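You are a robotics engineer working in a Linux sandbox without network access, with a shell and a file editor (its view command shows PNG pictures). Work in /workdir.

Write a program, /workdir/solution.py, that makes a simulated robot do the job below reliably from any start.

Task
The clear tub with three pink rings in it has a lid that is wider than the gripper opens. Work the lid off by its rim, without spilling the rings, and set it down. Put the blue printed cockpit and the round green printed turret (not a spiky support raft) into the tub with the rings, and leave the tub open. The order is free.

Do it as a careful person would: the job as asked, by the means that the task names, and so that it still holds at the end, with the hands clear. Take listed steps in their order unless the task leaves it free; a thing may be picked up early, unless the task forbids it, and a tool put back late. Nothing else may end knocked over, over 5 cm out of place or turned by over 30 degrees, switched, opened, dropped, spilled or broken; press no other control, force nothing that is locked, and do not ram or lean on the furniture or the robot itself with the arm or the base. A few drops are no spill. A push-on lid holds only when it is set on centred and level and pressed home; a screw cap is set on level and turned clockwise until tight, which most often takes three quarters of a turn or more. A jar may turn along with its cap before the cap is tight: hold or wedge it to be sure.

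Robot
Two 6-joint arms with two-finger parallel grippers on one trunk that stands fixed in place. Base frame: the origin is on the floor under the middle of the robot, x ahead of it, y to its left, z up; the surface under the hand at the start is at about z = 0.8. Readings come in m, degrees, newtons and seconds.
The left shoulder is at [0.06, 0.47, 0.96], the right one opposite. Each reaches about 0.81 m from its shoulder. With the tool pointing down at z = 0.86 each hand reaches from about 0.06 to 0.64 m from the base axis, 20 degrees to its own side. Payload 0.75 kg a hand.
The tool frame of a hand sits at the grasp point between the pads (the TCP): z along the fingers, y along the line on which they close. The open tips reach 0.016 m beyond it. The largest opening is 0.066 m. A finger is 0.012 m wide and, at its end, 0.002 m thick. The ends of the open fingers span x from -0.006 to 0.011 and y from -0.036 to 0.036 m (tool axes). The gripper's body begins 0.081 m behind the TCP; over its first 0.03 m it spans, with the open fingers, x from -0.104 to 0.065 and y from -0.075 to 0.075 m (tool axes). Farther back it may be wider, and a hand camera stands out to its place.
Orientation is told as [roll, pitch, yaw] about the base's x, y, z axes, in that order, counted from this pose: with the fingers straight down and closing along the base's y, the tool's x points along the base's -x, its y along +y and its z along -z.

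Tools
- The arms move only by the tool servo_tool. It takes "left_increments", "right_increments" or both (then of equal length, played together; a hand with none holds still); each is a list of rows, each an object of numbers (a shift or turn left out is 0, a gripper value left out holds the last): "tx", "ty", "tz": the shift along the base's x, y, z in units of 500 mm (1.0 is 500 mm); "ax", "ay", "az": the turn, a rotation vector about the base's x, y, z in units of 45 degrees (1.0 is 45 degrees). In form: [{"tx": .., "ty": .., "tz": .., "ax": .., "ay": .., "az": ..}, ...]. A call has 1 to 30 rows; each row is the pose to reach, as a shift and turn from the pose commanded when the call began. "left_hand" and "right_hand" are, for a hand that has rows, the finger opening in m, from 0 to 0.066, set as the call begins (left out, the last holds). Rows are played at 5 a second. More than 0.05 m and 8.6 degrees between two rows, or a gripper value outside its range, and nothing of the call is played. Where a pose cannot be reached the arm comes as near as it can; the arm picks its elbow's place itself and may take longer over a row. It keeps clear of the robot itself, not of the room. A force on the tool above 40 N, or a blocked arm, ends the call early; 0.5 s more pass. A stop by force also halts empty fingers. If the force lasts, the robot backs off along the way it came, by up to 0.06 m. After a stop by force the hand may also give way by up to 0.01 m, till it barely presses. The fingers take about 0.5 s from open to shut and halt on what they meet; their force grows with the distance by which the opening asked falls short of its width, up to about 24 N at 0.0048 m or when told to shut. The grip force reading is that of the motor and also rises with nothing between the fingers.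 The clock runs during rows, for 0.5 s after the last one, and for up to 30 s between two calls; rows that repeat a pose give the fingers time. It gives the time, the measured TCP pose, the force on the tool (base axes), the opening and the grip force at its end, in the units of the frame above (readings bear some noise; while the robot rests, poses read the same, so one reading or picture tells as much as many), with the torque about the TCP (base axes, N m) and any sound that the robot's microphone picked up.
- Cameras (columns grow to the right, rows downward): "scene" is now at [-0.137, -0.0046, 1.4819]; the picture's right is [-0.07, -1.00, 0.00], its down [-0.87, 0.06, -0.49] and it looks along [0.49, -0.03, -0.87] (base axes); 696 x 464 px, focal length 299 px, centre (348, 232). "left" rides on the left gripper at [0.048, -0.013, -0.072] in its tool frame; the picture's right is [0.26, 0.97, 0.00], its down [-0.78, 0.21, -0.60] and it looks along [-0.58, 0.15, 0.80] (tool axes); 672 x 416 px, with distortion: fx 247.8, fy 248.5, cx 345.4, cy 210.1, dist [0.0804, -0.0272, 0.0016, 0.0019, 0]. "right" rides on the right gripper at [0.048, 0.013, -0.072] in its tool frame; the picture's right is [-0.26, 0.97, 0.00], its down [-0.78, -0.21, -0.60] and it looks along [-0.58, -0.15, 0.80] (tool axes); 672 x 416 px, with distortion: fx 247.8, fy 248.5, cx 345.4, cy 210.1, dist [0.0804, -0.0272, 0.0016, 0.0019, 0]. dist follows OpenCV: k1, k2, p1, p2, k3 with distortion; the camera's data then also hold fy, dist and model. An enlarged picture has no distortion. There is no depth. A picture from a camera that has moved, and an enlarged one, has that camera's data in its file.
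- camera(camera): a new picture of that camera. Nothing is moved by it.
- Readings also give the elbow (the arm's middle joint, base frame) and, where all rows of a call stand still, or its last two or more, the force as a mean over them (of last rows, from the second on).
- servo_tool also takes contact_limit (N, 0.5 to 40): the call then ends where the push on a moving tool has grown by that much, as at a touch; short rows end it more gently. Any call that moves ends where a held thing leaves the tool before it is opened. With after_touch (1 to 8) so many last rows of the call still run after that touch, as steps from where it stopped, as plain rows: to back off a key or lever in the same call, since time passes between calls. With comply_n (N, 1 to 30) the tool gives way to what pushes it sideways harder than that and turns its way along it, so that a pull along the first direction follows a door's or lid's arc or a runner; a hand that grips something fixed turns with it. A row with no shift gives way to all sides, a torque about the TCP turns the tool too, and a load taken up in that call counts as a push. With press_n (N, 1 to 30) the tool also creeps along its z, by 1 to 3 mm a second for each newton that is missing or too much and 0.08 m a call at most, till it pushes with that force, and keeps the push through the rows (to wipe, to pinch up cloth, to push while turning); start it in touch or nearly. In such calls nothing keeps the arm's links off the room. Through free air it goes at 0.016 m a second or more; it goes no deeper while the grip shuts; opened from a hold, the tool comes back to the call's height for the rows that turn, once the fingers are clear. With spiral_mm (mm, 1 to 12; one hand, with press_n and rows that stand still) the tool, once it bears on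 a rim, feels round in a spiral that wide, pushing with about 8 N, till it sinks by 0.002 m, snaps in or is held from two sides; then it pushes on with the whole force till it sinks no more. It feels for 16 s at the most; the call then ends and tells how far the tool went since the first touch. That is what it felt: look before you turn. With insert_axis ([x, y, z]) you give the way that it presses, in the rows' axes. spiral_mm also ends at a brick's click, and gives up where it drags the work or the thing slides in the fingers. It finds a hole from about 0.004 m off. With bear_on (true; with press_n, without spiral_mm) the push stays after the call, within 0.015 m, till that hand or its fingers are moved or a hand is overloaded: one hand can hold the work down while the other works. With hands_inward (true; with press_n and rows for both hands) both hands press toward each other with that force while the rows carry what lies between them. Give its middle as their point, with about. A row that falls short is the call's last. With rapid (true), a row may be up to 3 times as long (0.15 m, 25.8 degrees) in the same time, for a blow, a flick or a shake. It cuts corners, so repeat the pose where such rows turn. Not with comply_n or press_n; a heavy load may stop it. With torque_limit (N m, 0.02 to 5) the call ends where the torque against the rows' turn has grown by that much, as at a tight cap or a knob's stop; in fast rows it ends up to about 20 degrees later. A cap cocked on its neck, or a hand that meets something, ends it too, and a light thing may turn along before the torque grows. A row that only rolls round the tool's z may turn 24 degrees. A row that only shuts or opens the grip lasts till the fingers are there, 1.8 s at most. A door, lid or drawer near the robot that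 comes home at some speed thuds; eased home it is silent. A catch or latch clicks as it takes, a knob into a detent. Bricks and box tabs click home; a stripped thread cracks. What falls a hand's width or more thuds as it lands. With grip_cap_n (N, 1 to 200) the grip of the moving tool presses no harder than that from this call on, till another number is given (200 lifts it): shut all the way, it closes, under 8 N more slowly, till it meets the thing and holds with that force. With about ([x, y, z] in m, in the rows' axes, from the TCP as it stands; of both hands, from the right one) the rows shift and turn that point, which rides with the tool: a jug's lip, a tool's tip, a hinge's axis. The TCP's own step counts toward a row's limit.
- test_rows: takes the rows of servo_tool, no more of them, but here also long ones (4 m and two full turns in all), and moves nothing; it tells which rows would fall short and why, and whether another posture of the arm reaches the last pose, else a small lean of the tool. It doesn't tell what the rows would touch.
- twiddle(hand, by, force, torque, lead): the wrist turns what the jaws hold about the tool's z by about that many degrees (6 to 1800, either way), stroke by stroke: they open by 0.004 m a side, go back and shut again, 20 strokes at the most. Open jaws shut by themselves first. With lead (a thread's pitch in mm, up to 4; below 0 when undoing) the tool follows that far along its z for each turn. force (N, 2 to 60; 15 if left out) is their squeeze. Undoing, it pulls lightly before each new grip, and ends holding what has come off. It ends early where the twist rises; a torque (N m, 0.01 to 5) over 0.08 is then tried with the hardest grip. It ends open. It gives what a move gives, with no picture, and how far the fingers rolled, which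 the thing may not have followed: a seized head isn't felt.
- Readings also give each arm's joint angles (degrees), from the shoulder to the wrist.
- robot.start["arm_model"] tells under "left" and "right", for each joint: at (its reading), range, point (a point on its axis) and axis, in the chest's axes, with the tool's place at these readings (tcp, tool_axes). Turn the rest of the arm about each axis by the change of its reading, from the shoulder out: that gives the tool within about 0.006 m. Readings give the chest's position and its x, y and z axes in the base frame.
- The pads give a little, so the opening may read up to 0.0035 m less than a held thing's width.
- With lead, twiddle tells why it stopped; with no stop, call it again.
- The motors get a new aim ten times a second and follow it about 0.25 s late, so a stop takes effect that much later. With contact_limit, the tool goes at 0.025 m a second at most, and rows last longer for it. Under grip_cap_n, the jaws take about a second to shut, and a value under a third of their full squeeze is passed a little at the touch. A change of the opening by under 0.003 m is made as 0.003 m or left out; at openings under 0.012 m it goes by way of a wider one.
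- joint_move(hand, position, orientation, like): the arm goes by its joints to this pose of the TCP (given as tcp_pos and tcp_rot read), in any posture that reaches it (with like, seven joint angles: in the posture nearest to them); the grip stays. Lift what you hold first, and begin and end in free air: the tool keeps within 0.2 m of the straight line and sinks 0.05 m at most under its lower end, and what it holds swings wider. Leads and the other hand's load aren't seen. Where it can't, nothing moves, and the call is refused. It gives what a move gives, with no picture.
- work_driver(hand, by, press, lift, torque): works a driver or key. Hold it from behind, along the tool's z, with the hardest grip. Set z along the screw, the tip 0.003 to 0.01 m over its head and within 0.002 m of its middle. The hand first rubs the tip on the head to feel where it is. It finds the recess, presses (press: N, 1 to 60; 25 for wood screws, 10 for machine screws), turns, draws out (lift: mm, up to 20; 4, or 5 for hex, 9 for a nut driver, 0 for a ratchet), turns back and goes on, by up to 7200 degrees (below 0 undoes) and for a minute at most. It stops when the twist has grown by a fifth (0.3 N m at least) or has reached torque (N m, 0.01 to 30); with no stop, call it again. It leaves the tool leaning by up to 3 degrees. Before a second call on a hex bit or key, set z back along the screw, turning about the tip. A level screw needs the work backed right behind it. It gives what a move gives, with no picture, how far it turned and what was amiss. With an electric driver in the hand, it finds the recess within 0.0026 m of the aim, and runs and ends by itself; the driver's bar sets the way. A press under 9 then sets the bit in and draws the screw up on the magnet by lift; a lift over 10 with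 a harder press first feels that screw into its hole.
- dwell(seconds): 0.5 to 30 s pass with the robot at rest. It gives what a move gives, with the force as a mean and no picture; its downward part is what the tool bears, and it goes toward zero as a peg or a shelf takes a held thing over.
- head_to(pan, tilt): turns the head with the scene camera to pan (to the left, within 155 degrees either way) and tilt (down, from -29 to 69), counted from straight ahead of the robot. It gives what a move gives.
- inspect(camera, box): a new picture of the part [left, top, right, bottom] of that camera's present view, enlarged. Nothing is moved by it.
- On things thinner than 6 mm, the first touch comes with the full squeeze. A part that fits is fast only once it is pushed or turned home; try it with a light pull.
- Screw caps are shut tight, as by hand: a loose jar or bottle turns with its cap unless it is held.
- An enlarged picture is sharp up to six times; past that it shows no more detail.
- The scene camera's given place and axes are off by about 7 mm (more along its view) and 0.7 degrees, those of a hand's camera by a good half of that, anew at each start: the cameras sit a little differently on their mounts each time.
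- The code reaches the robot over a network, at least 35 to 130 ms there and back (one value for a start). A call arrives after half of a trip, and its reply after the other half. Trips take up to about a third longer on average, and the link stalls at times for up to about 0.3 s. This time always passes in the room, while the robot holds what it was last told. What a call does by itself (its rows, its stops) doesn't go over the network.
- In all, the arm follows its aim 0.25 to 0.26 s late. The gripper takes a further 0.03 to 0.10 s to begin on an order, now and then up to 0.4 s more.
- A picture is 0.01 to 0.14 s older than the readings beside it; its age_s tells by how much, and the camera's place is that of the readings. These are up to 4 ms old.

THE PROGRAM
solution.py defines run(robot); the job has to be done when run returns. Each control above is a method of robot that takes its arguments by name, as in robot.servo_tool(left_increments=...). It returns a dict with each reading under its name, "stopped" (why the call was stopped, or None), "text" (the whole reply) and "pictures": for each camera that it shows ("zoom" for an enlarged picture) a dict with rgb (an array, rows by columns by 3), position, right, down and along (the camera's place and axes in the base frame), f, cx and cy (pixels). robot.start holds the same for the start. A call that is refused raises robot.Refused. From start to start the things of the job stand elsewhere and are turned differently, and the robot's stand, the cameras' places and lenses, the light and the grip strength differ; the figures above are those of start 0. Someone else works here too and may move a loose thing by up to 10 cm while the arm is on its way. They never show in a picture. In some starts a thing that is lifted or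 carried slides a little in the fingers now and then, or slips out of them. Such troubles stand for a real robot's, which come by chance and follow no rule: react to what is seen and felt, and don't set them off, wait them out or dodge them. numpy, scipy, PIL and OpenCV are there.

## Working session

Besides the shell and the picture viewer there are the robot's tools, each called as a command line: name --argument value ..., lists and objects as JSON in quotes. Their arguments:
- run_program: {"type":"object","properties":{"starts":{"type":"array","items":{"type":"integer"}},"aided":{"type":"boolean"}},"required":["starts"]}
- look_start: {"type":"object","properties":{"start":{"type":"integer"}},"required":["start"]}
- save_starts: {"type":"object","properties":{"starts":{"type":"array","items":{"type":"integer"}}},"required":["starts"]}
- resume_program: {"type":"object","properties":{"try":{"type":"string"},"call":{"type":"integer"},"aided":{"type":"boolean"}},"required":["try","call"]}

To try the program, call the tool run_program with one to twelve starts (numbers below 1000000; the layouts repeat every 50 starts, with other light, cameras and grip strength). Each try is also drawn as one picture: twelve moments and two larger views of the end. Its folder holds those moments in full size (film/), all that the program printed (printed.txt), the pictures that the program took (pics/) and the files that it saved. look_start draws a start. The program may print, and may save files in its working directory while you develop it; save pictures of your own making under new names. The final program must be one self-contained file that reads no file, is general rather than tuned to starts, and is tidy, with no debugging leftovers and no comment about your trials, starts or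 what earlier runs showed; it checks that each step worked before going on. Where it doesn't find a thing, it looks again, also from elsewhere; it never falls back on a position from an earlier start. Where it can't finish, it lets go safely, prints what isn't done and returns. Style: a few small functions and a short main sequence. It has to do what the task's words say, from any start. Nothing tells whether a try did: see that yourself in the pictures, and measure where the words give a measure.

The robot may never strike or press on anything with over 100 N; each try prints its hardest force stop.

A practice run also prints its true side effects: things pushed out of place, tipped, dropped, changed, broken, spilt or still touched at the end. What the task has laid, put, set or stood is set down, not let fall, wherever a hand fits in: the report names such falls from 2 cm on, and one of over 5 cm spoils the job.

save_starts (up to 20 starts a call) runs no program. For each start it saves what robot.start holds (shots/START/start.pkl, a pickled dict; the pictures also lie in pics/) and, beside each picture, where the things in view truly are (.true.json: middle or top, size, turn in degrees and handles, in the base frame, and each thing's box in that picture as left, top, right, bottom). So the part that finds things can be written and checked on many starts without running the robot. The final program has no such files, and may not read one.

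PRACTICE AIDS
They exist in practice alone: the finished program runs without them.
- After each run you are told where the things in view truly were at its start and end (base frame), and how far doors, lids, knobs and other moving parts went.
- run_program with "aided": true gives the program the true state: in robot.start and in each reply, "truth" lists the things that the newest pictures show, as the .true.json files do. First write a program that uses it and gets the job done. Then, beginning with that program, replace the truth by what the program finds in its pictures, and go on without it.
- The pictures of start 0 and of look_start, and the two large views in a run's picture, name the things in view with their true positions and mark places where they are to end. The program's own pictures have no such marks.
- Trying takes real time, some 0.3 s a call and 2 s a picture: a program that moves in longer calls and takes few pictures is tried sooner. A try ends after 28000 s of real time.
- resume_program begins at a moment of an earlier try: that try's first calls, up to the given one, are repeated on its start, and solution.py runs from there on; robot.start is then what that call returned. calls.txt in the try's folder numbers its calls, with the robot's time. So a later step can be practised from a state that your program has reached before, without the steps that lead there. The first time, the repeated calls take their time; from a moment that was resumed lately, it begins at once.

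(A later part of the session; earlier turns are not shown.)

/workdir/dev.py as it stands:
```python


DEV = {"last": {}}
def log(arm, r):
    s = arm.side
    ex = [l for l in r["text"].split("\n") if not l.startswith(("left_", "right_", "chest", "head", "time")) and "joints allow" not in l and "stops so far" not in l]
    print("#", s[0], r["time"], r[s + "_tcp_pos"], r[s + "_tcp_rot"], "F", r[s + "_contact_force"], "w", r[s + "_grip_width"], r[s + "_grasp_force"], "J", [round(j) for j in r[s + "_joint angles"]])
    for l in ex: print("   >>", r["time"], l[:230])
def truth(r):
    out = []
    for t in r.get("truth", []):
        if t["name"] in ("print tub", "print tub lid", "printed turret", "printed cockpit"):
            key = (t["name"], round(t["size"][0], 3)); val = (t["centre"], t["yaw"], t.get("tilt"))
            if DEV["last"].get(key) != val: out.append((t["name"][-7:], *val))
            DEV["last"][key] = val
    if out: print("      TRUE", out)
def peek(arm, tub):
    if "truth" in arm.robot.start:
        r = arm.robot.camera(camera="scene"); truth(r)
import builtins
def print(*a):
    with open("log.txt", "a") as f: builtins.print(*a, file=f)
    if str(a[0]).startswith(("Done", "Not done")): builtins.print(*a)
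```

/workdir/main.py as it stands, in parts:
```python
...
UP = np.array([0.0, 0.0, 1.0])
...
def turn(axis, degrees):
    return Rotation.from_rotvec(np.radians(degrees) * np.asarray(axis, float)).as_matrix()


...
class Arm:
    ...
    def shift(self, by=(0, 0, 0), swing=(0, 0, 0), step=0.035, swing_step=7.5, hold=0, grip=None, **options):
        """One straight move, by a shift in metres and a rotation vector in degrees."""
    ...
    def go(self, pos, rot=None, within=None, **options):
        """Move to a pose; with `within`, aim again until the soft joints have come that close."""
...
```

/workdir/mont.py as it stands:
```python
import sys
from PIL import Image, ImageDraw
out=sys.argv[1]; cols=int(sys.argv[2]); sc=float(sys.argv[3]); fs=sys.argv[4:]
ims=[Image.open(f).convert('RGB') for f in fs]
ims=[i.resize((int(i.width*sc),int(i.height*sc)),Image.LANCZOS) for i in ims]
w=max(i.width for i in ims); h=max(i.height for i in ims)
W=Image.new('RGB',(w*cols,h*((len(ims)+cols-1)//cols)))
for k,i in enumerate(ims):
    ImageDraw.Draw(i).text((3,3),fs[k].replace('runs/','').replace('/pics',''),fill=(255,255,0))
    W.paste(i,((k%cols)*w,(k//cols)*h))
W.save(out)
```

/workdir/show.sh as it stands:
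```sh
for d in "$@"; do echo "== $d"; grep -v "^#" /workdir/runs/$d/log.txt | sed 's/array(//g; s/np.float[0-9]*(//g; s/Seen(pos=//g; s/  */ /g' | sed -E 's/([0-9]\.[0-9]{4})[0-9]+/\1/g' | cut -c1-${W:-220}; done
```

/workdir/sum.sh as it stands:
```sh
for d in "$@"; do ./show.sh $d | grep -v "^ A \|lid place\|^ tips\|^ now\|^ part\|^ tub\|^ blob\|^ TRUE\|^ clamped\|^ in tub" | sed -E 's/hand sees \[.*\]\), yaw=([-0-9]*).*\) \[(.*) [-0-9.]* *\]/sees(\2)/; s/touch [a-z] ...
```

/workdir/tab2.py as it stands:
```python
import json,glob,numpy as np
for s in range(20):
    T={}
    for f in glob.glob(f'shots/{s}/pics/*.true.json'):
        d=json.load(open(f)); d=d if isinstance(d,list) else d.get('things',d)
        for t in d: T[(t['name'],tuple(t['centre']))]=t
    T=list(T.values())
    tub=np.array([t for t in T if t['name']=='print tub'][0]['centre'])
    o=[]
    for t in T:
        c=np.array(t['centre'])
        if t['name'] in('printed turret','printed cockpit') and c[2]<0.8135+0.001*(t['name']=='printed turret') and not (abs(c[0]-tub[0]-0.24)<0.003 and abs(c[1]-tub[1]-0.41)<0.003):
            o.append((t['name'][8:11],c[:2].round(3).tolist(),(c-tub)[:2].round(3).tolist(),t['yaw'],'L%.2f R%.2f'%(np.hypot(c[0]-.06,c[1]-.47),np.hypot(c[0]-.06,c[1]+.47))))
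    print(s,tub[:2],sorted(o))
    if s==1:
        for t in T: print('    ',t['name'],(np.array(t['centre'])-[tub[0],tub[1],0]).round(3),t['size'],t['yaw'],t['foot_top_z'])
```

View /tmp/m.png

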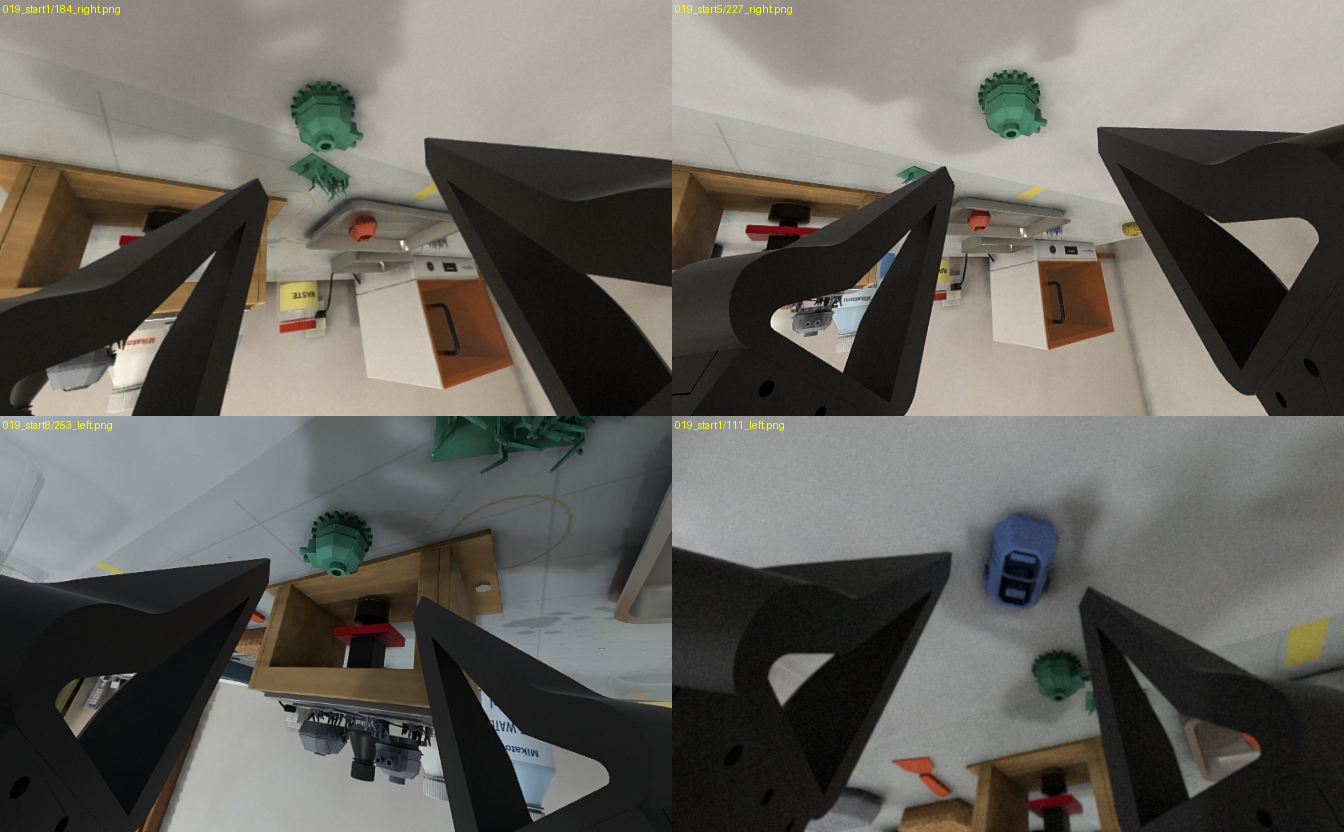

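```bash
cd /workdir && python tab2.py; ./sum.sh 019_start3 019_start4 019_start2 019_start6 019_start7 019_start10 019_start11
```

```text
0 [ 0.33 -0.1 ] [('coc', [0.375, 0.044], [0.045, 0.144], -170.0, 'L0.53 R0.60'), ('tur', [0.401, 0.211], [0.071, 0.311], -140.0, 'L0.43 R0.76')]
1 [ 0.33 -0.2 ] [('coc', [0.328, 0.091], [-0.002, 0.291], -130.0, 'L0.46 R0.62'), ('tur', [0.423, 0.075], [0.093, 0.275], 180.0, 'L0.54 R0.65')]
     print tub [0.    0.    0.836] [0.189, 0.154, 0.072] -90.0 [0.8, 0.872]
     printed cockpit [-0.002  0.291  0.812] [0.032, 0.053, 0.024] -130.0 [0.8, 0.824]
     printed turret [0.093 0.275 0.814] [0.038, 0.037, 0.029] 180.0 [0.8, 0.829]
     print tub lid [0.   0.   0.87] [0.205, 0.17, 0.011] -90.0 [0.864, 0.875]
     printed collar [-0.037 -0.001  0.825] [0.046, 0.044, 0.029] -91.0 [0.803, 0.847]
     printed collar [-0.036  0.051  0.825] [0.046, 0.044, 0.029] -91.0 [0.803, 0.847]
     printed collar [-0.037 -0.053  0.825] [0.046, 0.044, 0.029] -91.0 [0.803, 0.847]
     support raft [0.155 0.305 0.81 ] [0.05, 0.028, 0.02] -110.0 [0.8, 0.82]
     turret print [0.26  0.232 0.921] [0.042, 0.044, 0.037] -90.0 [0.902, 0.939]
     cockpit print [0.26  0.17  0.918] [0.042, 0.044, 0.031] -90.0 [0.902, 0.933]
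     loaded build plate [0.26  0.2   0.856] [0.132, 0.08, 0.092] -90.0 [0.81, 0.902]
     printed cockpit [0.24  0.41  0.814] [0.03, 0.048, 0.022] -70.0 [0.803, 0.825]
     plastic scraper [0.218 0.041 0.803] [0.112, 0.048, 0.006] -15.0 [0.8, 0.806]
     printed hull [ 0.22  -0.13   0.815] [0.13, 0.078, 0.03] -90.0 [0.8, 0.83]
     steel parts tray [0.24 0.45 0.81] [0.192, 0.132, 0.02] -88.0 [0.8, 0.82]
     support raft [ 0.155 -0.225  0.812] [0.05, 0.028, 0.024] -50.0 [0.8, 0.824]
2 [ 0.38 -0.15] [('coc', [0.381, 0.054], [0.001, 0.204], 29.0, 'L0.53 R0.61'), ('tur', [0.418, 0.213], [0.038, 0.363], 50.0, 'L0.44 R0.77')]
3 [ 0.33 -0.1 ] [('coc', [0.245, 0.162], [-0.085, 0.262], -73.0, 'L0.36 R0.66'), ('tur', [0.466, 0.134], [0.136, 0.234], 128.0, 'L0.53 R0.73')]
4 [ 0.38 -0.1 ] [('coc', [0.345, 0.037], [-0.035, 0.137], -180.0, 'L0.52 R0.58'), ('tur', [0.491, 0.271], [0.111, 0.371], 19.0, 'L0.47 R0.86')]
5 [ 0.38 -0.2 ] [('coc', [0.365, -0.005], [-0.015, 0.195], -169.0, 'L0.56 R0.56'), ('tur', [0.397, 0.114], [0.017, 0.314], -174.0, 'L0.49 R0.67')]
6 [ 0.43 -0.15] [('coc', [0.347, 0.07], [-0.083, 0.22], 85.0, 'L0.49 R0.61'), ('tur', [0.385, 0.162], [-0.045, 0.312], 78.0, 'L0.45 R0.71')]
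7 [ 0.38 -0.2 ] [('coc', [0.274, 0.133], [-0.106, 0.333], 63.0, 'L0.40 R0.64'), ('tur', [0.471, 0.124], [0.091, 0.324], 72.0, 'L0.54 R0.72')]
8 [ 0.38 -0.2 ] [('coc', [0.352, 0.168], [-0.028, 0.368], -38.0, 'L0.42 R0.70'), ('tur', [0.562, 0.015], [0.182, 0.215], -23.0, 'L0.68 R0.70')]
9 [ 0.38 -0.15] [('coc', [0.429, 0.038], [0.049, 0.188], -86.0, 'L0.57 R0.63'), ('tur', [0.344, 0.021], [-0.036, 0.171], -38.0, 'L0.53 R0.57')]
10 [ 0.43 -0.2 ] [('coc', [0.336, 0.071], [-0.094, 0.271], -162.0, 'L0.49 R0.61'), ('tur', [0.557, -0.052], [0.127, 0.148], -82.0, 'L0.72 R0.65')]
11 [ 0.33 -0.2 ] [('coc', [0.377, 0.183], [0.047, 0.383], -128.0, 'L0.43 R0.73'), ('tur', [0.418, -0.027], [0.088, 0.173], 63.0, 'L0.61 R0.57')]
12 [ 0.38 -0.15] [('coc', [0.331, 0.171], [-0.049, 0.321], 83.0, 'L0.40 R0.70'), ('tur', [0.455, 0.218], [0.075, 0.368], -94.0, 'L0.47 R0.79')]
13 [ 0.43 -0.1 ] [('coc', [0.546, 0.071], [0.116, 0.171], 169.0, 'L0.63 R0.73'), ('tur', [0.603, 0.046], [0.173, 0.146], 112.0, 'L0.69 R0.75')]
14 [ 0.33 -0.15] [('coc', [0.224, 0.191], [-0.106, 0.341], -75.0, 'L0.32 R0.68'), ('tur', [0.447, -0.026], [0.117, 0.124], -137.0, 'L0.63 R0.59')]
15 [ 0.33 -0.2 ] [('coc', [0.386, 0.148], [0.056, 0.348], 174.0, 'L0.46 R0.70'), ('tur', [0.387, -0.003], [0.057, 0.197], 112.0, 'L0.58 R0.57')]
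16 [ 0.38 -0.15] [('coc', [0.274, 0.18], [-0.106, 0.33], -35.0, 'L0.36 R0.68'), ('tur', [0.365, 0.166], [-0.015, 0.316], -99.0, 'L0.43 R0.71')]
17 [ 0.38 -0.15] [('coc', [0.367, 0.182], [-0.013, 0.332], -173.0, 'L0.42 R0.72'), ('tur', [0.401, 0.002], [0.021, 0.152], 48.0, 'L0.58 R0.58')]
18 [ 0.38 -0.2 ] [('coc', [0.382, 0.082], [0.002, 0.282], -177.0, 'L0.50 R0.64'), ('tur', [0.442, -0.056], [0.062, 0.144], 116.0, 'L0.65 R0.56')]
19 [ 0.38 -0.2 ] [('coc', [0.346, -0.049], [-0.034, 0.151], -27.0, 'L0.59 R0.51'), ('tur', [0.412, 0.142], [0.032, 0.342], -45.0, 'L0.48 R0.71')]
== 019_start3 l [ 0.0134 0.0172 -0.0036] -0.6 0.0057 r [-0.0009 0.0069 -0.0096] 1.2 0.0007 pop pop True 4.5 z=0.8499 >> 89.2 stopped in row 4 (right hand): the held thing left the tool; the commanded pose is now the measured one Not done: lost the lid 
== 019_start4 l [-0.0097 -0.0033 -0.008 ] -1.4 0.0018 r [ 0.0105 -0.0176 0.0007] -6.6 -0.0004 pop pop True 4.5 z=0.8571 >> 92.3 stopped in row 4 (right hand): the force on the tool passed its limit at 54 N (the readings are from after the stop); the commanded pose is n >> 93.8 stopped in row 5 (right hand): the force on the tool passed its limit at 56 N (the readings are from after the stop); the commanded pose is n snap 
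 G r coc 0.0182 [0.34 0.031] [ 0. 0.09 -1. ] 90.4113 sees( 0.0099 -0.0039 -0.003) sees(-0.0009 -0.0007 -0.003) t=-0.0025 w=0.0311 >> 125.8 stopped in row 3 (right hand): the force on the tool passed its limit at 56 N (the readings are from after the stop); the commanded pose is >> 127.0 stopped in row 4 (right hand): the force on the tool passed its limit at 48 N (the readings are from after the stop); the commanded pose is put[0.0147 0.0039 0.078 ] 
 G r coc 0.0083 [ 0.515 -0.419] [-0.26 0. -0.97] -6.0666 hand sees None None 
 G r coc 0.0082 [ 0.515 -0.419] [-0.26 0. -0.97] -6.4380 hand sees None None 
 G r coc 0.0085 [ 0.515 -0.419] [-0.26 0. -0.97] -5.2823 hand sees None None 
 G r coc 0.0083 [ 0.514 -0.419] [-0.26 0. -0.97] -6.2405 hand sees None None 
 G r coc 0.0083 [ 0.515 -0.419] [-0.26 0. -0.97] -6.2618 hand sees None None 
 G r coc 0.008 [ 0.515 -0.419] [-0.26 0. -0.97] -7.3598 hand sees None None 
 G r coc 0.0082 [ 0.515 -0.419] [-0.26 0. -0.97] -6.3505 hand sees None None Not done: the parts are not both in the tub 
== 019_start2 l [ 0.0173 -0.0002 -0.0039] -0.7 0.006 r [-0.004 -0.0056 -0.0165] 2.6 0.0036 pop pop True 4.5 z=0.8541 
 G l tur 0.008 [0.435 0.209] [ 0. 0. -1.] -30.0000 sees(-0.0242 0.0073 -0.009) sees( 0.0012 -0. -0.009) t=0.0003 w=0.0311 put[-0. 0.0002 0.0004] 
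 G l coc 0.0079 [0.394 0.049] [ 0. 0. -1.] -60.4188 sees(-0.0184 0.0138 -0.003) sees( 0.0006 0.0003 -0.003) t=0.0005 w=0.0311 put[ 0.0012 -0.0009 0.0002] 
 G r tur 0.0037 [0.296 0.012] [ 0. 0. -1.] 29.9999 sees(-0.023 -0.007) sees( 0.0056 -0.0002 -0.009) t=0.0027 w=0.0355 put[0.0005 0.0007 0.0027] 
 G r coc -0.0123 [ 0.271 -0.035] [ 0. 0. -1.] 91.9314 sees(-0.0191 -0.0104 -0.003) sees( 0.0033 -0.0008 -0.003) t=-0.0015 w=0.0307 put[0.0012 0.0012 0.0046] Done: the lid is off, and the cockpit and the turret are in the tub. 
== 019_start6 l [0.0235 0.0088 0.0011] 0.4 0.0043 r [ 0.02 -0.0062 -0.002 ] -4.1 0.0016 pop pop True 4.5 z=0.8522 
 G l tur 0.008 [0.404 0.168] [ 0. 0. -1.] -45.0000 sees(-0.0148 -0.0024 -0.009) sees( 0.0006 -0.0019 -0.009) t=0.0008 w=0.037 put[ 0.0001 -0.0013 -0.0004] 
 G r tur 0.0049 [0.355 0.012] [ 0. 0. -1.] 45.0000 sees(-0.0156 -0.0145 -0.009) sees(-0.0019 0.0031 -0.009) t=-0.0030 w=0.0363 put[0.0012 0.0022 0.0057] 
 G l coc 0.0075 [0.361 0.075] [ 0. 0. -1.] -4.4548 sees(-0.0085 0.0014 -0.003) sees(-0.0005 -0.0015 -0.003) t=0.0008 w=0.0309 put[ 0.0021 -0.0029 0.004 ] 
 G r coc 0.0095 [0.366 0.015] [ 0.09 -0. -1. ] 89.9047 sees(-0.0125 -0.0178 -0.003) sees(-0.0024 0.0009 -0.003) t=-0.0037 w=0.0315 put[0.0025 0.0039 0.0062] Done: the lid is off, and the cockpit and the turret are in the tub. 
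== 019_start7 l [0.0147 0.0122 0.0039] -0.5 0.007 r [ 0.0058 -0.0035 -0. ] -1.9 -0.0034 pop pop True 4.5 z=0.8507 
 G l tur 0.0079 [0.472 0.126] [ 0. 0. -1.] -30.0000 sees( 0.005 0.0132 -0.009) sees( 0.0009 -0.0031 -0.009) t=0.0010 w=0.0355 put[ 0.0007 -0.0026 -0.0005] 
 G r tur 0.0194 [ 0.296 -0.019] [ 0. 0. -1.] -0.0 sees( 0.0013 0.0026 -0.009) sees(-0.0001 -0.0008 -0.009) t=-0.0015 w=0.037 put[0.0047 0.0037 0.0035] 
 G l coc -0.0143 [0.272 0.135] [ 0. 0. -1.] -28.6837 sees( 0.011 0.0158 -0.003) sees(-0.0015 -0.0023 -0.003) t=0.0008 w=0.0311 put[ 0.0007 -0.0038 0.0004] 
 G r coc 0.0081 [ 0.296 -0.019] [-0.06 -0.06 -1. ] 84.7826 sees( 0.003 0.0032 -0.003) sees(-0.0014 -0.001 -0.003) t=-0.0011 w=0.0307 put[0.0022 0.0026 0.0052] Done: the lid is off, and the cockpit and the turret are in the tub. 
== 019_start10 l [-0.0059 0.0128 0.0006] -1.9 0.0034 r [-0.004 0.0003 -0.0037] -2.5 0.0019 pop pop True 4.5 z=0.8569 
 G r tur 0.0035 [ 0.55 -0.046] [ 0.3 0.3 -0.91] 45.0000 sees( 0.0049 -0.0133 -0.009) sees( 0.001 0.0023 -0.009) t=0.0147 w=0.0302 put[ 0.0007 -0.0003 0.0109] 
 G r coc -0.0082 [0.329 0.075] [ 0. 0.26 -0.97] 107.1556 sees( 0.0105 -0.0155 -0.003) sees(-0.0003 0.0009 -0.003) t=0.0012 w=0.0308 put[0.0041 0.0018 0.0124] Done: the lid is off, and the cockpit and the turret are in the tub. 
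== 019_start11 l [ 0.0014 -0.0068 -0.0036] 1.3 0.0015 r [-0.0099 -0.0155 -0.0024] 3.4 0.0025 pop pop True 4.5 z= 
 G r tur 0.0198 [ 0.415 -0.041] [ 0. 0. -1.] 75.0 sees( 0.0037 0.0234 -0.009) sees(-0.0011 -0.0007 -0.009) t=-0.0001 w=0.0367 put[0.0016 0.0007 0.0038] 
 G l coc 0.008 [0.37 0.169] [ 0. 0. -1.] -41.1982 sees( 0.0064 0.0112 -0.003) sees(-0.0015 0.001 -0.003) t=-9.7071e-05 w=0.0308 put[-0.0006 -0.0001 0.0003] 
 G r coc 0.0197 [ 0.282 -0.027] [ 0. 0. -1.] 90.8139 sees( 0.0018 0.0231 -0.003) sees(-0.0013 -0.0012 -0.003) t=-9.9780e-05 w=0.0312 put[0.0024 0.0028 0.0038] Done: the lid is off, and the cockpit and the turret are in the tub. 
```

```bash
cd /workdir && W=200; sed 's/array(//g; s/np.float[0-9]*(//g; s/Seen(pos=//g; s/  */ /g' runs/019_start3/log.txt | sed -E 's/([0-9]\.[0-9]{4})[0-9]+/\1/g' | sed -n '/clamped/,$p' | cut -c1-175 | head -40
```

```text
 clamped [ 0.345, -0.1 , 0.874]), yaw=-0.5), score=0.4218))
# r 54.8 [0.334, -0.2191, 0.8529] [0.0, -59.7, 92.5] F [-12.3, -16.5, 9.2] w 0.0657 0.1 J [16, 20, 0, 134, 86, 57, -149]
# r 55.8 [0.3347, -0.2183, 0.8545] [6.3, -59.8, 87.0] F [-10.8, -16.9, 10.5] w 0.0657 0.0 J [15, 20, 0, 132, 84, 59, -144]
 A [ 0.3655 -0.1962 0.8351] B [ 0.3 -0.199 0.8387]
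# r 56.7 [0.3356, -0.2182, 0.8568] [13.3, -59.5, 80.8] F [-12.0, -17.0, 11.3] w 0.0655 0.0 J [15, 21, 0, 131, 82, 60, -140]
 A [ 0.3657 -0.1962 0.8355] B [ 0.3007 -0.1988 0.8431]
# r 57.7 [0.337, -0.2177, 0.8576] [18.8, -59.0, 76.4] F [-12.1, -16.3, 9.5] w 0.0657 0.1 J [15, 22, 0, 129, 80, 62, -136]
 A [ 0.3665 -0.1955 0.8347] B [ 0.3017 -0.1985 0.8456]
# r 58.6 [0.3375, -0.2171, 0.8596] [25.7, -58.2, 70.2] F [-11.1, -18.6, 10.5] w 0.0658 0.0 J [14, 22, 0, 128, 79, 63, -131]
 >> 58.6 heard: pop
 A [ 0.3662 -0.195 0.8349] B [ 0.3022 -0.1977 0.8499]
 popped True toe 4.5 A [ 0.3662 -0.195 0.8349] B [ 0.3022 -0.1977 0.8499]
# r 59.6 [0.3378, -0.2174, 0.8523] [13.0, -59.8, 81.2] F [8.6, -16.0, 1.6] w 0.0654 0.0 J [15, 22, 0, 130, 83, 60, -141]
# r 60.9 [0.3298, -0.2526, 0.8486] [14.4, -59.8, 81.5] F [9.6, 3.1, -10.2] w 0.0659 0.1 J [9, 22, 0, 132, 77, 64, -143]
 TRUE [('int tub', [0.332, -0.112, 0.836], -90.0, 0), ('tub lid', [0.332, -0.112, 0.871], -90.0, 0)]
# r 64.9 [0.3444, -0.2647, 0.8958] [68.8, 0.1, -0.2] F [8.5, 1.1, -9.4] w 0.0461 0.2 J [4, 16, 0, 135, 83, 70, -59]
# r 65.7 [0.346, -0.2584, 0.8965] [69.7, -0.5, -1.9] F [6.6, -0.8, -3.9] w 0.0461 0.1 J [5, 16, 0, 136, 86, 69, -61]
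# r 66.5 [0.3432, -0.2484, 0.8941] [70.2, -0.6, -1.4] F [-6.5, -2.6, 6.5] w 0.0461 0.0 J [7, 17, 0, 136, 88, 69, -62]
# r 67.2 [0.3445, -0.2413, 0.8865] [70.0, 0.1, -0.8] F [-8.9, -3.1, 6.3] w 0.0461 0.0 J [8, 19, 0, 135, 89, 68, -62]
# r 68.0 [0.3455, -0.2326, 0.8864] [70.3, -0.2, -1.3] F [-6.5, -3.9, 5.5] w 0.0461 0.2 J [10, 19, 0, 135, 91, 68, -63]
# r 68.7 [0.344, -0.2228, 0.8859] [70.0, -0.1, -1.1] F [-9.2, -3.1, 4.5] w 0.0461 0.0 J [12, 19, 0, 135, 93, 66, -62]
# r 69.5 [0.3442, -0.2151, 0.886] [69.7, 0.0, -1.1] F [-10.0, -8.2, 6.8] w 0.0459 0.2 J [14, 19, 0, 134, 94, 65, -62]
# r 71.8 [0.3448, -0.2146, 0.886] [69.7, 0.1, -1.2] F [-10.0, -8.9, 9.0] w 0.0461 0.0 J [14, 19, 0, 134, 94, 65, -62]
# l 73.2 [0.3438, 0.0363, 0.835] [-1.9, -51.0, -88.0] F [9.7, -11.3, -8.1] w 0.056 0.1 J [44, 30, 0, 109, 90, 34, -122]
# l 74.8 [0.3459, 0.0345, 0.9754] [-2.6, -50.8, -87.4] F [-1.5, -0.3, -7.4] w 0.056 0.1 J [44, 15, 0, 102, 60, 41, -84]
# l 78.1 [0.281, 0.4452, 1.0776] [1.1, -0.8, -2.1] F [-2.9, -1.2, -8.3] w 0.0659 0.0 J [7, -26, 0, 112, -1, 94, 5]
# r 79.7 [0.3457, -0.2121, 0.886] [69.9, -0.3, -1.0] F [-6.0, -2.8, 6.3] w 0.0136 33.2 J [14, 20, 0, 134, 94, 65, -62]
# r 80.8 [0.3446, -0.2065, 0.9145] [75.1, 1.4, -1.3] F [7.3, 1.8, -8.5] w 0.0109 32.8 J [14, 17, 0, 134, 96, 70, -59]
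# r 82.0 [0.3456, -0.2065, 0.9513] [82.0, 0.2, -1.4] F [10.9, 3.4, -10.1] w 0.0118 0.3 J [13, 14, 0, 134, 98, 76, -58]
# r 85.8 [0.3444, -0.4398, 0.959] [82.9, -1.0, -1.1] F [-8.3, 8.4, 3.9] w 0.0099 32.8 J [-31, 18, 0, 126, 61, 101, -60]
# r 87.3 [0.3473, -0.4378, 0.9021] [70.7, -0.8, -1.5] F [-0.6, -1.4, 6.9] w 0.0115 33.0 J [-29, 20, 0, 127, 57, 87, -62]
# r 89.2 [0.3442, -0.444, 0.8618] [59.6, 0.1, -1.1] F [-0.2, 0.5, -0.2] w 0.0 25.8 J [-28, 21, 0, 128, 53, 76, -62]
 >> 89.2 stopped in row 4 (right hand): the held thing left the tool; the commanded pose is now the measured one
Not done: lost the lid
# r 90.6 [0.3454, -0.444, 0.9727] [60.2, 1.4, -1.5] F [-0.7, -0.4, -7.5] w 0.0 25.9 J [-27, 4, 0, 123, 51, 90, -43]
# r 93.0 [0.2811, -0.4502, 1.0619] [-0.3, 1.0, 1.8] F [2.8, 0.3, -8.0] w 0.0659 0.0 J [5, -25, 0, 114, 0, 92, 3]
```

```bash
cd /workdir && W=200; sed 's/array(//g; s/np.float[0-9]*(//g; s/Seen(pos=//g; s/  */ /g' runs/019_start4/log.txt | sed -E 's/([0-9]\.[0-9]{4})[0-9]+/\1/g' | sed -n '/popped/,$p' | cut -c1-175 | head -36
```

```text
 popped True toe 4.5 A [ 0.4099 -0.2078 0.8342] B [ 0.3501 -0.2219 0.8571]
# r 63.4 [0.3728, -0.2097, 0.8438] [28.2, -60.1, 78.1] F [13.9, -11.8, -1.5] w 0.0658 0.0 J [14, 33, 0, 112, 70, 72, -128]
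# r 64.7 [0.3636, -0.241, 0.8394] [29.0, -59.9, 79.1] F [10.6, 3.5, -10.2] w 0.0661 0.1 J [10, 33, 0, 114, 66, 74, -131]
 TRUE [('int tub', [0.383, -0.111, 0.836], -89.0, 0), ('tub lid', [0.383, -0.11, 0.871], -88.0, 0)]
# r 68.5 [0.3789, -0.2558, 0.8875] [69.3, 0.0, 9.5] F [11.7, 1.1, -8.2] w 0.0458 0.1 J [5, 25, 0, 120, 74, 76, -54]
# r 69.3 [0.3807, -0.2489, 0.8886] [69.9, -0.7, 8.5] F [8.0, -1.0, -1.5] w 0.0458 0.1 J [6, 25, 0, 121, 76, 75, -55]
# r 70.0 [0.379, -0.239, 0.8857] [70.3, -0.8, 8.4] F [-0.3, 0.0, 4.9] w 0.0458 0.0 J [7, 26, 0, 121, 78, 74, -56]
# r 70.8 [0.3761, -0.2301, 0.8751] [69.7, 0.1, 8.6] F [-6.2, -2.6, 5.8] w 0.0458 0.2 J [9, 27, 0, 121, 79, 73, -56]
# r 71.6 [0.3749, -0.2212, 0.875] [70.0, 0.3, 8.8] F [-9.7, -3.6, 5.2] w 0.0458 0.0 J [10, 28, 0, 121, 80, 72, -56]
# r 72.3 [0.3768, -0.212, 0.875] [70.2, 0.2, 8.5] F [-8.9, -3.8, 5.2] w 0.0458 0.0 J [12, 28, 0, 120, 82, 72, -56]
# r 73.1 [0.3768, -0.2033, 0.8748] [69.8, 0.2, 8.6] F [-9.2, -6.8, 5.0] w 0.0458 0.0 J [13, 28, 0, 120, 83, 71, -55]
# r 75.5 [0.3787, -0.2019, 0.8748] [69.7, 0.1, 8.2] F [-8.6, -9.5, 4.8] w 0.0462 0.5 J [14, 28, 0, 119, 83, 70, -55]
# l 76.8 [0.3996, 0.0403, 0.8364] [-2.1, -50.9, -85.6] F [13.5, -12.1, -8.8] w 0.056 0.1 J [39, 35, 0, 100, 81, 36, -113]
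# l 78.4 [0.4029, 0.0395, 0.9745] [-3.1, -50.5, -84.7] F [-1.1, -0.3, -9.1] w 0.056 0.1 J [39, 21, 0, 92, 57, 45, -81]
# l 81.5 [0.282, 0.447, 1.0803] [1.3, -0.2, -2.5] F [1.4, -0.4, -9.2] w 0.0661 0.0 J [7, -26, 0, 111, -1, 94, 4]
# r 83.1 [0.3788, -0.197, 0.8757] [69.9, -0.4, 8.6] F [-6.9, -1.4, 5.1] w 0.0129 29.2 J [14, 28, 0, 119, 83, 70, -55]
# r 84.2 [0.3777, -0.1959, 0.9018] [75.0, 1.1, 8.5] F [11.7, 3.9, -9.7] w 0.0105 29.1 J [14, 27, 0, 119, 85, 75, -53]
# r 85.5 [0.3763, -0.1967, 0.9399] [82.2, 0.5, 8.7] F [9.5, 2.6, -11.0] w 0.0101 28.7 J [13, 24, 0, 119, 88, 82, -53]
# r 89.3 [0.3846, -0.429, 0.9503] [82.9, -1.1, 8.1] F [-9.4, 6.0, 3.3] w 0.0101 28.7 J [-24, 27, 0, 112, 61, 104, -56]
# r 90.8 [0.3872, -0.4273, 0.8924] [70.4, -0.5, 8.6] F [3.0, -1.4, 6.9] w 0.0112 28.9 J [-22, 29, 0, 113, 54, 92, -58]
# r 92.3 [0.3877, -0.428, 0.8839] [65.1, -0.9, 7.8] F [-4.2, 2.7, 3.5] w 0.0119 28.7 J [-21, 27, 0, 114, 53, 87, -58]
 >> 92.3 stopped in row 4 (right hand): the force on the tool passed its limit at 54 N (the readings are from after the stop); the commanded pose is now the measured one
# r 93.8 [0.3904, -0.4301, 0.8748] [60.3, -1.8, 8.0] F [-2.7, 2.3, 2.7] w 0.0126 28.8 J [-21, 26, 0, 115, 51, 83, -57]
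 >> 93.8 stopped in row 5 (right hand): the force on the tool passed its limit at 56 N (the readings are from after the stop); the commanded pose is now the measured one
# r 95.1 [0.3903, -0.4303, 0.875] [60.4, -1.7, 8.0] F [-4.8, 3.7, 3.2] w 0.0245 0.0 J [-21, 26, 0, 114, 51, 83, -57]
 >> 95.1 heard: snap
 TRUE [('int tub', [0.391, -0.33, 0.836], -88.0, 0), ('cockpit', [0.344, 0.038, 0.812], -179.0, 0), ('tub lid', [0.391, -0.327, 0.869], -88.0, 0)]
# r 97.0 [0.3911, -0.4696, 0.8871] [60.3, -1.8, 8.0] F [-9.9, 7.6, 2.8] w 0.0245 0.0 J [-26, 26, 0, 110, 47, 88, -57]
# r 98.1 [0.391, -0.4704, 0.9681] [61.2, -0.1, 8.0] F [0.0, 1.2, -8.2] w 0.0245 0.2 J [-26, 17, 0, 106, 47, 98, -46]
# r 100.5 [0.285, -0.4512, 1.0677] [-0.6, 0.0, 2.1] F [4.3, 0.6, -3.7] w 0.0661 0.1 J [5, -25, 0, 113, -1, 92, 3]
 tub [ 0.39 , -0.336, 0.874]), yaw=2.0), score=0.2589))
 in tub [0, 0]
 blob blue [-0. -0.001] 1905 0.0208 0.71
 part blue cockpit [[0.3402, 0.0305, 0.811 ]), yaw=90.4097, score=0.0207))]
 blob gree [0.004 0.001] 1557 0.0182 0.67
 blob gree [ 0.043 -0.058] 1020 0.014 0.6
```

```bash
cd /workdir && cat x1.py | head -40; grep -n "" runs/019_start4/calls.txt | sed -n '78,92p' | cut -c1-200; ls runs/019_start4/film; grep -n "" runs/019_start3/calls.txt | tail -12 | cut -c1-150
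```

```text
def run(robot):
    left, right = Arm(robot, "left"), Arm(robot, "right")
    along=np.array([0,1.,0])
    def shots():
        truth(robot.inspect(camera="scene",box=[320,190,460,283])); robot.camera(camera="right"); robot.camera(camera="left")
    shots()
    for i in range(8):
        right.shift(along * np.clip(0.0006 * (18 + right.force @ along), -0.003, 0.004), 3.5 * along, swing_step=2, about=(right.tip(-1) - right.pos).tolist())
        print("   A", right.tip(-1).round(4), "B", right.tip(1).round(4))
        if i in (3,7): shots()
        else: truth(robot.inspect(camera="scene",box=[320,190,460,283]))
78:78 95.1 s servo_tool
79:79 95.2 s camera
80:80 97.0 s servo_tool
81:81 98.1 s servo_tool
82:82 100.5 s servo_tool
83:83 100.5 s camera
84:84 100.8 s inspect
85:85 101.6 s inspect
86:86 101.9 s camera
87:87 102.1 s inspect
88:88 102.3 s camera
89:89 102.5 s inspect
90:90 102.6 s inspect
91:91 106.3 s servo_tool
92:92 107.3 s servo_tool
00_0s.png
01_20s.png
02_41s.png
03_75s.png
04_101s.png
05_123s.png
06_136s.png
07_155s.png
08_167s.png
09_187s.png
10_195s.png
11_205s.png
63:63 71.8 s servo_tool
64:64 73.2 s servo_tool
65:65 74.8 s servo_tool
66:66 78.1 s servo_tool
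67:67 79.7 s servo_tool
68:68 80.8 s servo_tool
69:69 82.0 s servo_tool
70:70 85.8 s servo_tool
71:71 87.3 s servo_tool
72:72 89.2 s servo_tool
73:73 90.6 s servo_tool
74:74 93.0 s servo_tool
```

View /workdir/runs/019_start3/film.png

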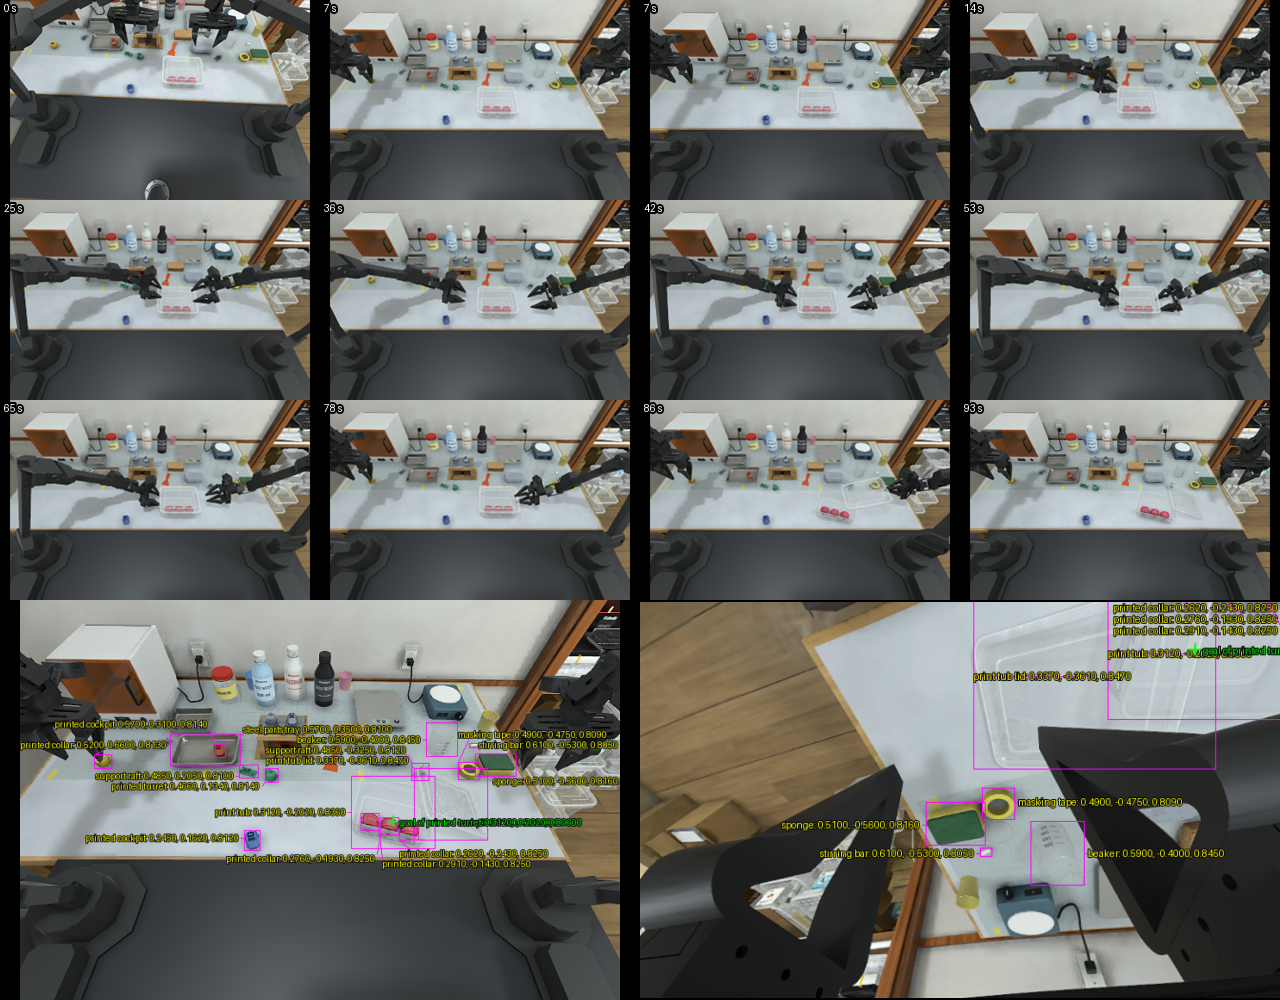

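```bash
cd /workdir && grep -n " 83.1 s" runs/019_start4/calls.txt; cat > x3.py <<'EOF'

def run(robot):
    s=[]
    left, right = Arm(robot, "left", s), Arm(robot, "right", s)
    def shots():
        r=robot.inspect(camera="scene",box=[320,130,560,290])
        print("   T", [(t["name"][-7:], t["centre"], t["yaw"], t.get("tilt"), t.get("bottom_top") or [v for k,v in t.items() if k in ("z_range","z")]) for t in r["truth"] if t["name"] in ("print tub","print tub lid")])
    print(robot.start["truth"][0] if robot.start.get("truth") else None)
    shots()
    p0, r0 = right.pos.copy(), right.rot.copy()
    for dz, d in ((0.012,2),(0.028,5),(0.045,8),(0.065,12),(0.09,16),(0.09,22),(0.12,22)):
        right.go(p0+dz*UP+[0,0.005,0], turn([1,0,0],d)@r0, step=0.015, swing_step=3)
        shots()
EOF
cat main.py dev.py x3.py > solution.py
```

```text
71:71 83.1 s servo_tool
```

resume_program --try "019_start3" --call 67 --aided true

```text
start 3: the program ran to its end; ended at 87 s after 15 calls; force stops 0; side effects: print tub/cap is still touched; picture: runs/020_start3/film.png
truly, at the start (base frame, m): print tub middle [0.33, -0.1, 0.836], turned -90.0 degrees; printed cockpit middle [0.245, 0.162, 0.812], turned -73.0 degrees; printed turret middle [0.466, 0.134, 0.814], turned 128.0 degrees; print tub lid middle [0.33, -0.1, 0.87], turned -90.0 degrees; printed collar middle [0.293, -0.153, 0.825], turned -91.0 degrees; printed collar middle [0.293, -0.101, 0.825], turned -91.0 degrees; printed collar middle [0.294, -0.049, 0.825], turned -91.0 degrees; support raft middle [0.485, -0.325, 0.812], turned -50.0 degrees; printed hull middle [0.55, -0.23, 0.815], turned -90.0 degrees; plastic scraper middle [0.548, -0.059, 0.803], turned -15.0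 degrees; cockpit print middle [0.59, 0.07, 0.918], turned -90.0 degrees; turret print middle [0.59, 0.132, 0.921], turned -90.0 degrees; support raft middle [0.485, 0.205, 0.81], turned -110.0 degrees; loaded build plate middle [0.59, 0.1, 0.856], turned -90.0 degrees; sanding block middle [0.654, -0.12, 0.815], turned -90.0 degrees; beaker middle [0.59, -0.4, 0.845], turned -90.0 degrees
truly, at the end (base frame, m): print tub middle [0.333, -0.098, 0.836], turned -91.0 degrees; printed cockpit middle [0.245, 0.162, 0.812], turned -73.0 degrees; printed turret middle [0.466, 0.134, 0.814], turned 128.0 degrees; print tub lid middle [0.332, -0.095, 0.975], turned -89.0 degrees; printed collar middle [0.295, -0.151, 0.825], turned -92.0 degrees; printed collar middle [0.296, -0.099, 0.825], turned -92.0 degrees; printed collar middle [0.298, -0.047, 0.825], turned -92.0 degrees; support raft middle [0.485, -0.325, 0.812], turned -50.0 degrees; printed hull middle [0.55, -0.23, 0.815], turned -90.0 degrees; plastic scraper middle [0.548, -0.059, 0.803], turned -15.0 degrees; beaker middle [0.59, -0.4, 0.845], turned -90.0 degrees; masking tape middle [0.49, -0.475, 0.809], turned -90.0 degrees; sanding block middle [0.654, -0.12, 0.815], turned -90.0 degrees; cockpit print middle [0.59, 0.07, 0.918], turned -90.0 degrees; steel parts tray middle [0.57, 0.35, 0.81], turned -88.0 degrees; loaded build plate middle [0.59, 0.1, 0.856], turned -90.0 degrees
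truly, parts that move: kitchen scale tare button slides from 0 (shut) to 2 (open) mm: -0 at the start, -0 to -0 on the way, -0 at the end
```

```bash
cd /workdir && cat runs/020_start3/log.txt | cut -c1-260; ls runs/020_start3/pics | tail -9; python mont.py /tmp/m.png 3 0.65 $(ls runs/020_start3/pics/*zoom.png | tail -8 | head -6)
```

```text
{'name': 'print tub', 'centre': [0.333, -0.102, 0.836], 'size': [0.189, 0.154, 0.072], 'yaw': -90.0, 'tilt': 0, 'foot_top_z': [0.8, 0.872]}
   T [('int tub', [0.333, -0.102, 0.836], -90.0, 0, []), ('tub lid', [0.333, -0.102, 0.875], -90.0, 3, [])]
# r 80.5 [0.3455, -0.2086, 0.8905] [71.2, 0.8, -1.5] F [1.6, -1.3, -6.5] w 0.0132 33.5 J [14, 20, 0, 134, 95, 66, -61]
   T [('int tub', [0.334, -0.099, 0.838], -91.0, 2, []), ('tub lid', [0.334, -0.098, 0.878], -90.0, 5, [])]
# r 81.6 [0.343, -0.2044, 0.9116] [74.8, 0.4, -0.6] F [-0.8, 1.6, -7.5] w 0.0111 32.5 J [14, 18, 0, 134, 96, 70, -60]
   T [('int tub', [0.333, -0.098, 0.836], -91.0, 0, []), ('tub lid', [0.332, -0.094, 0.889], -90.0, 10, [])]
# r 82.7 [0.3459, -0.207, 0.929] [77.6, 0.4, -0.8] F [-1.0, 1.4, -10.3] w 0.0099 32.6 J [14, 16, 0, 134, 96, 72, -59]
   T [('int tub', [0.333, -0.098, 0.836], -91.0, 0, []), ('tub lid', [0.334, -0.098, 0.898], -90.0, 14, [])]
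# r 83.8 [0.3481, -0.2059, 0.9534] [81.9, -0.6, -1.4] F [6.4, 3.1, -10.0] w 0.012 0.3 J [13, 14, 0, 134, 98, 75, -59]
   T [('int tub', [0.333, -0.098, 0.836], -91.0, 0, []), ('tub lid', [0.336, -0.099, 0.912], -90.0, 20, [])]
# r 85.0 [0.347, -0.2066, 0.9777] [86.1, 0.2, -1.2] F [9.0, 3.6, -8.1] w 0.0098 32.5 J [13, 12, 0, 134, 99, 79, -56]
   T [('int tub', [0.333, -0.098, 0.836], -91.0, 0, []), ('tub lid', [0.334, -0.096, 0.947], -89.0, 15, [])]
# r 86.1 [0.3456, -0.2079, 0.9878] [92.2, -1.8, -1.3] F [2.0, 1.5, 7.0] w 0.0098 33.2 J [12, 14, 0, 134, 103, 85, -61]
   T [('int tub', [0.333, -0.098, 0.836], -91.0, 0, []), ('tub lid', [0.333, -0.095, 0.968], -89.0, 8, [])]
# r 87.1 [0.3455, -0.2081, 0.9951] [92.2, 2.1, -1.4] F [3.1, 1.4, -10.0] w 0.0098 33.4 J [12, 13, 0, 134, 103, 84, -56]
   T [('int tub', [0.333, -0.098, 0.836], -91.0, 0, []), ('tub lid', [0.332, -0.095, 0.975], -89.0, 11, [])]
088_zoom.png
091_zoom.json
091_zoom.png
093_zoom.json
093_zoom.png
095_zoom.json
095_zoom.png
097_zoom.json
097_zoom.png
```

View /tmp/m.png

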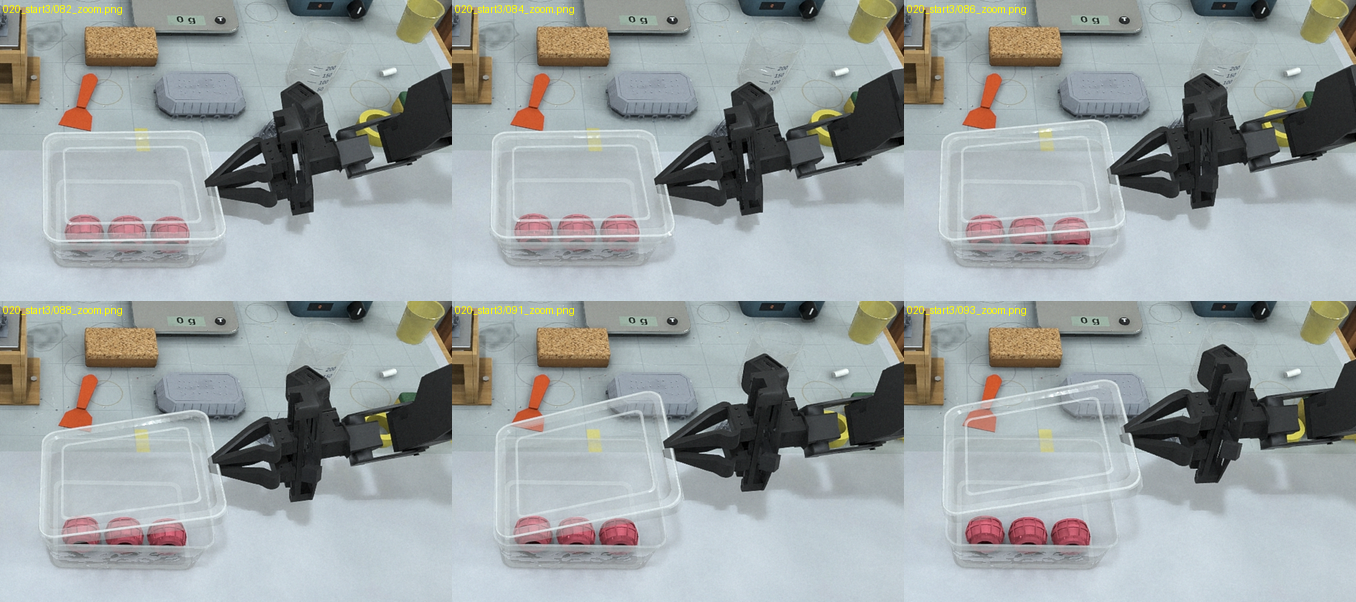

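```bash
cd /workdir && cat > x3.py <<'EOF'

def run(robot):
    s=[]
    left, right = Arm(robot, "left", s), Arm(robot, "right", s)
    def shots():
        r=robot.inspect(camera="scene",box=[380,165,500,245])
        print("   T", [(t["name"][-7:], t["centre"], t["yaw"], t.get("tilt")) for t in r["truth"] if t["name"] in ("print tub","print tub lid")])
        robot.camera(camera="right")
    shots()
    p0, r0 = right.pos.copy(), right.rot.copy()
    for dz, d in ((0.015,0),(0.028,0)):
        right.go(p0+dz*UP+[0,0.003,0], turn([1,0,0],d)@r0, step=0.015, swing_step=3)
        shots()
    right.shift(grip=0.018, hold=1); shots()
    right.shift(grip=0.0, hold=1); shots()
    for dz, d in ((0.045,8),(0.065,12),(0.09,20)):
        right.go(p0+dz*UP+[0,0.005,0], turn([1,0,0],d)@r0, step=0.015, swing_step=3)
        shots()
EOF
cat main.py dev.py x3.py > solution.py
```

```text
(no output)
```

resume_program --try "019_start4" --call 71 --aided true

```text
start 4: the program ran to its end; ended at 92 s after 23 calls; force stops 0; side effects: print tub/cap is still touched; picture: runs/021_start4/film.png
truly, at the start (base frame, m): print tub middle [0.38, -0.1, 0.836], turned -90.0 degrees; printed cockpit middle [0.345, 0.037, 0.812], turned -180.0 degrees; printed turret middle [0.491, 0.271, 0.814], turned 19.0 degrees; print tub lid middle [0.38, -0.1, 0.87], turned -90.0 degrees; printed collar middle [0.343, -0.101, 0.825], turned -91.0 degrees; printed collar middle [0.344, -0.049, 0.825], turned -91.0 degrees; printed collar middle [0.343, -0.153, 0.825], turned -91.0 degrees; support raft middle [0.535, 0.205, 0.81], turned -110.0 degrees; turret print middle [0.64, 0.132, 0.921], turned -90.0 degrees; cockpit print middle [0.64, 0.07, 0.918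], turned -90.0 degrees; loaded build plate middle [0.64, 0.1, 0.856], turned -90.0 degrees; plastic scraper middle [0.598, -0.059, 0.803], turned -15.0 degrees; printed cockpit middle [0.62, 0.31, 0.814], turned -70.0 degrees; support raft middle [0.535, -0.325, 0.812], turned -50.0 degrees; printed hull middle [0.6, -0.23, 0.815], turned -90.0 degrees; steel parts tray middle [0.62, 0.35, 0.81], turned -88.0 degrees
truly, at the end (base frame, m): print tub middle [0.384, -0.098, 0.836], turned -90.0 degrees; printed cockpit middle [0.344, 0.038, 0.812], turned -179.0 degrees; printed turret middle [0.491, 0.271, 0.814], turned 19.0 degrees; print tub lid middle [0.387, -0.093, 0.971], turned -89.0 degrees; printed collar middle [0.347, -0.152, 0.825], turned -91.0 degrees; printed collar middle [0.347, -0.1, 0.825], turned -91.0 degrees; printed collar middle [0.348, -0.048, 0.825], turned -91.0 degrees; support raft middle [0.535, -0.325, 0.812], turned -50.0 degrees; printed hull middle [0.6, -0.23, 0.815], turned -90.0 degrees; plastic scraper middle [0.598, -0.059, 0.803], turned -15.0 degrees; beaker middle [0.64, -0.4, 0.845], turned -90.0 degrees; masking tape middle [0.54, -0.475, 0.809], turned -90.0 degrees; sanding block middle [0.704, -0.12, 0.815], turned -90.0 degrees; cockpit print middle [0.64, 0.07, 0.918], turned -90.0 degrees; loaded build plate middle [0.64, 0.1, 0.856], turned -90.0 degrees; kitchen scale tare button middle [0.764, -0.285, 0.819], slid to -0.0 (shut 0.0, open 0.002)
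truly, parts that move: kitchen scale tare button slides from 0 (shut) to 2 (open) mm: -0 at the start, -0 to -0 on the way, -0 at the end
```

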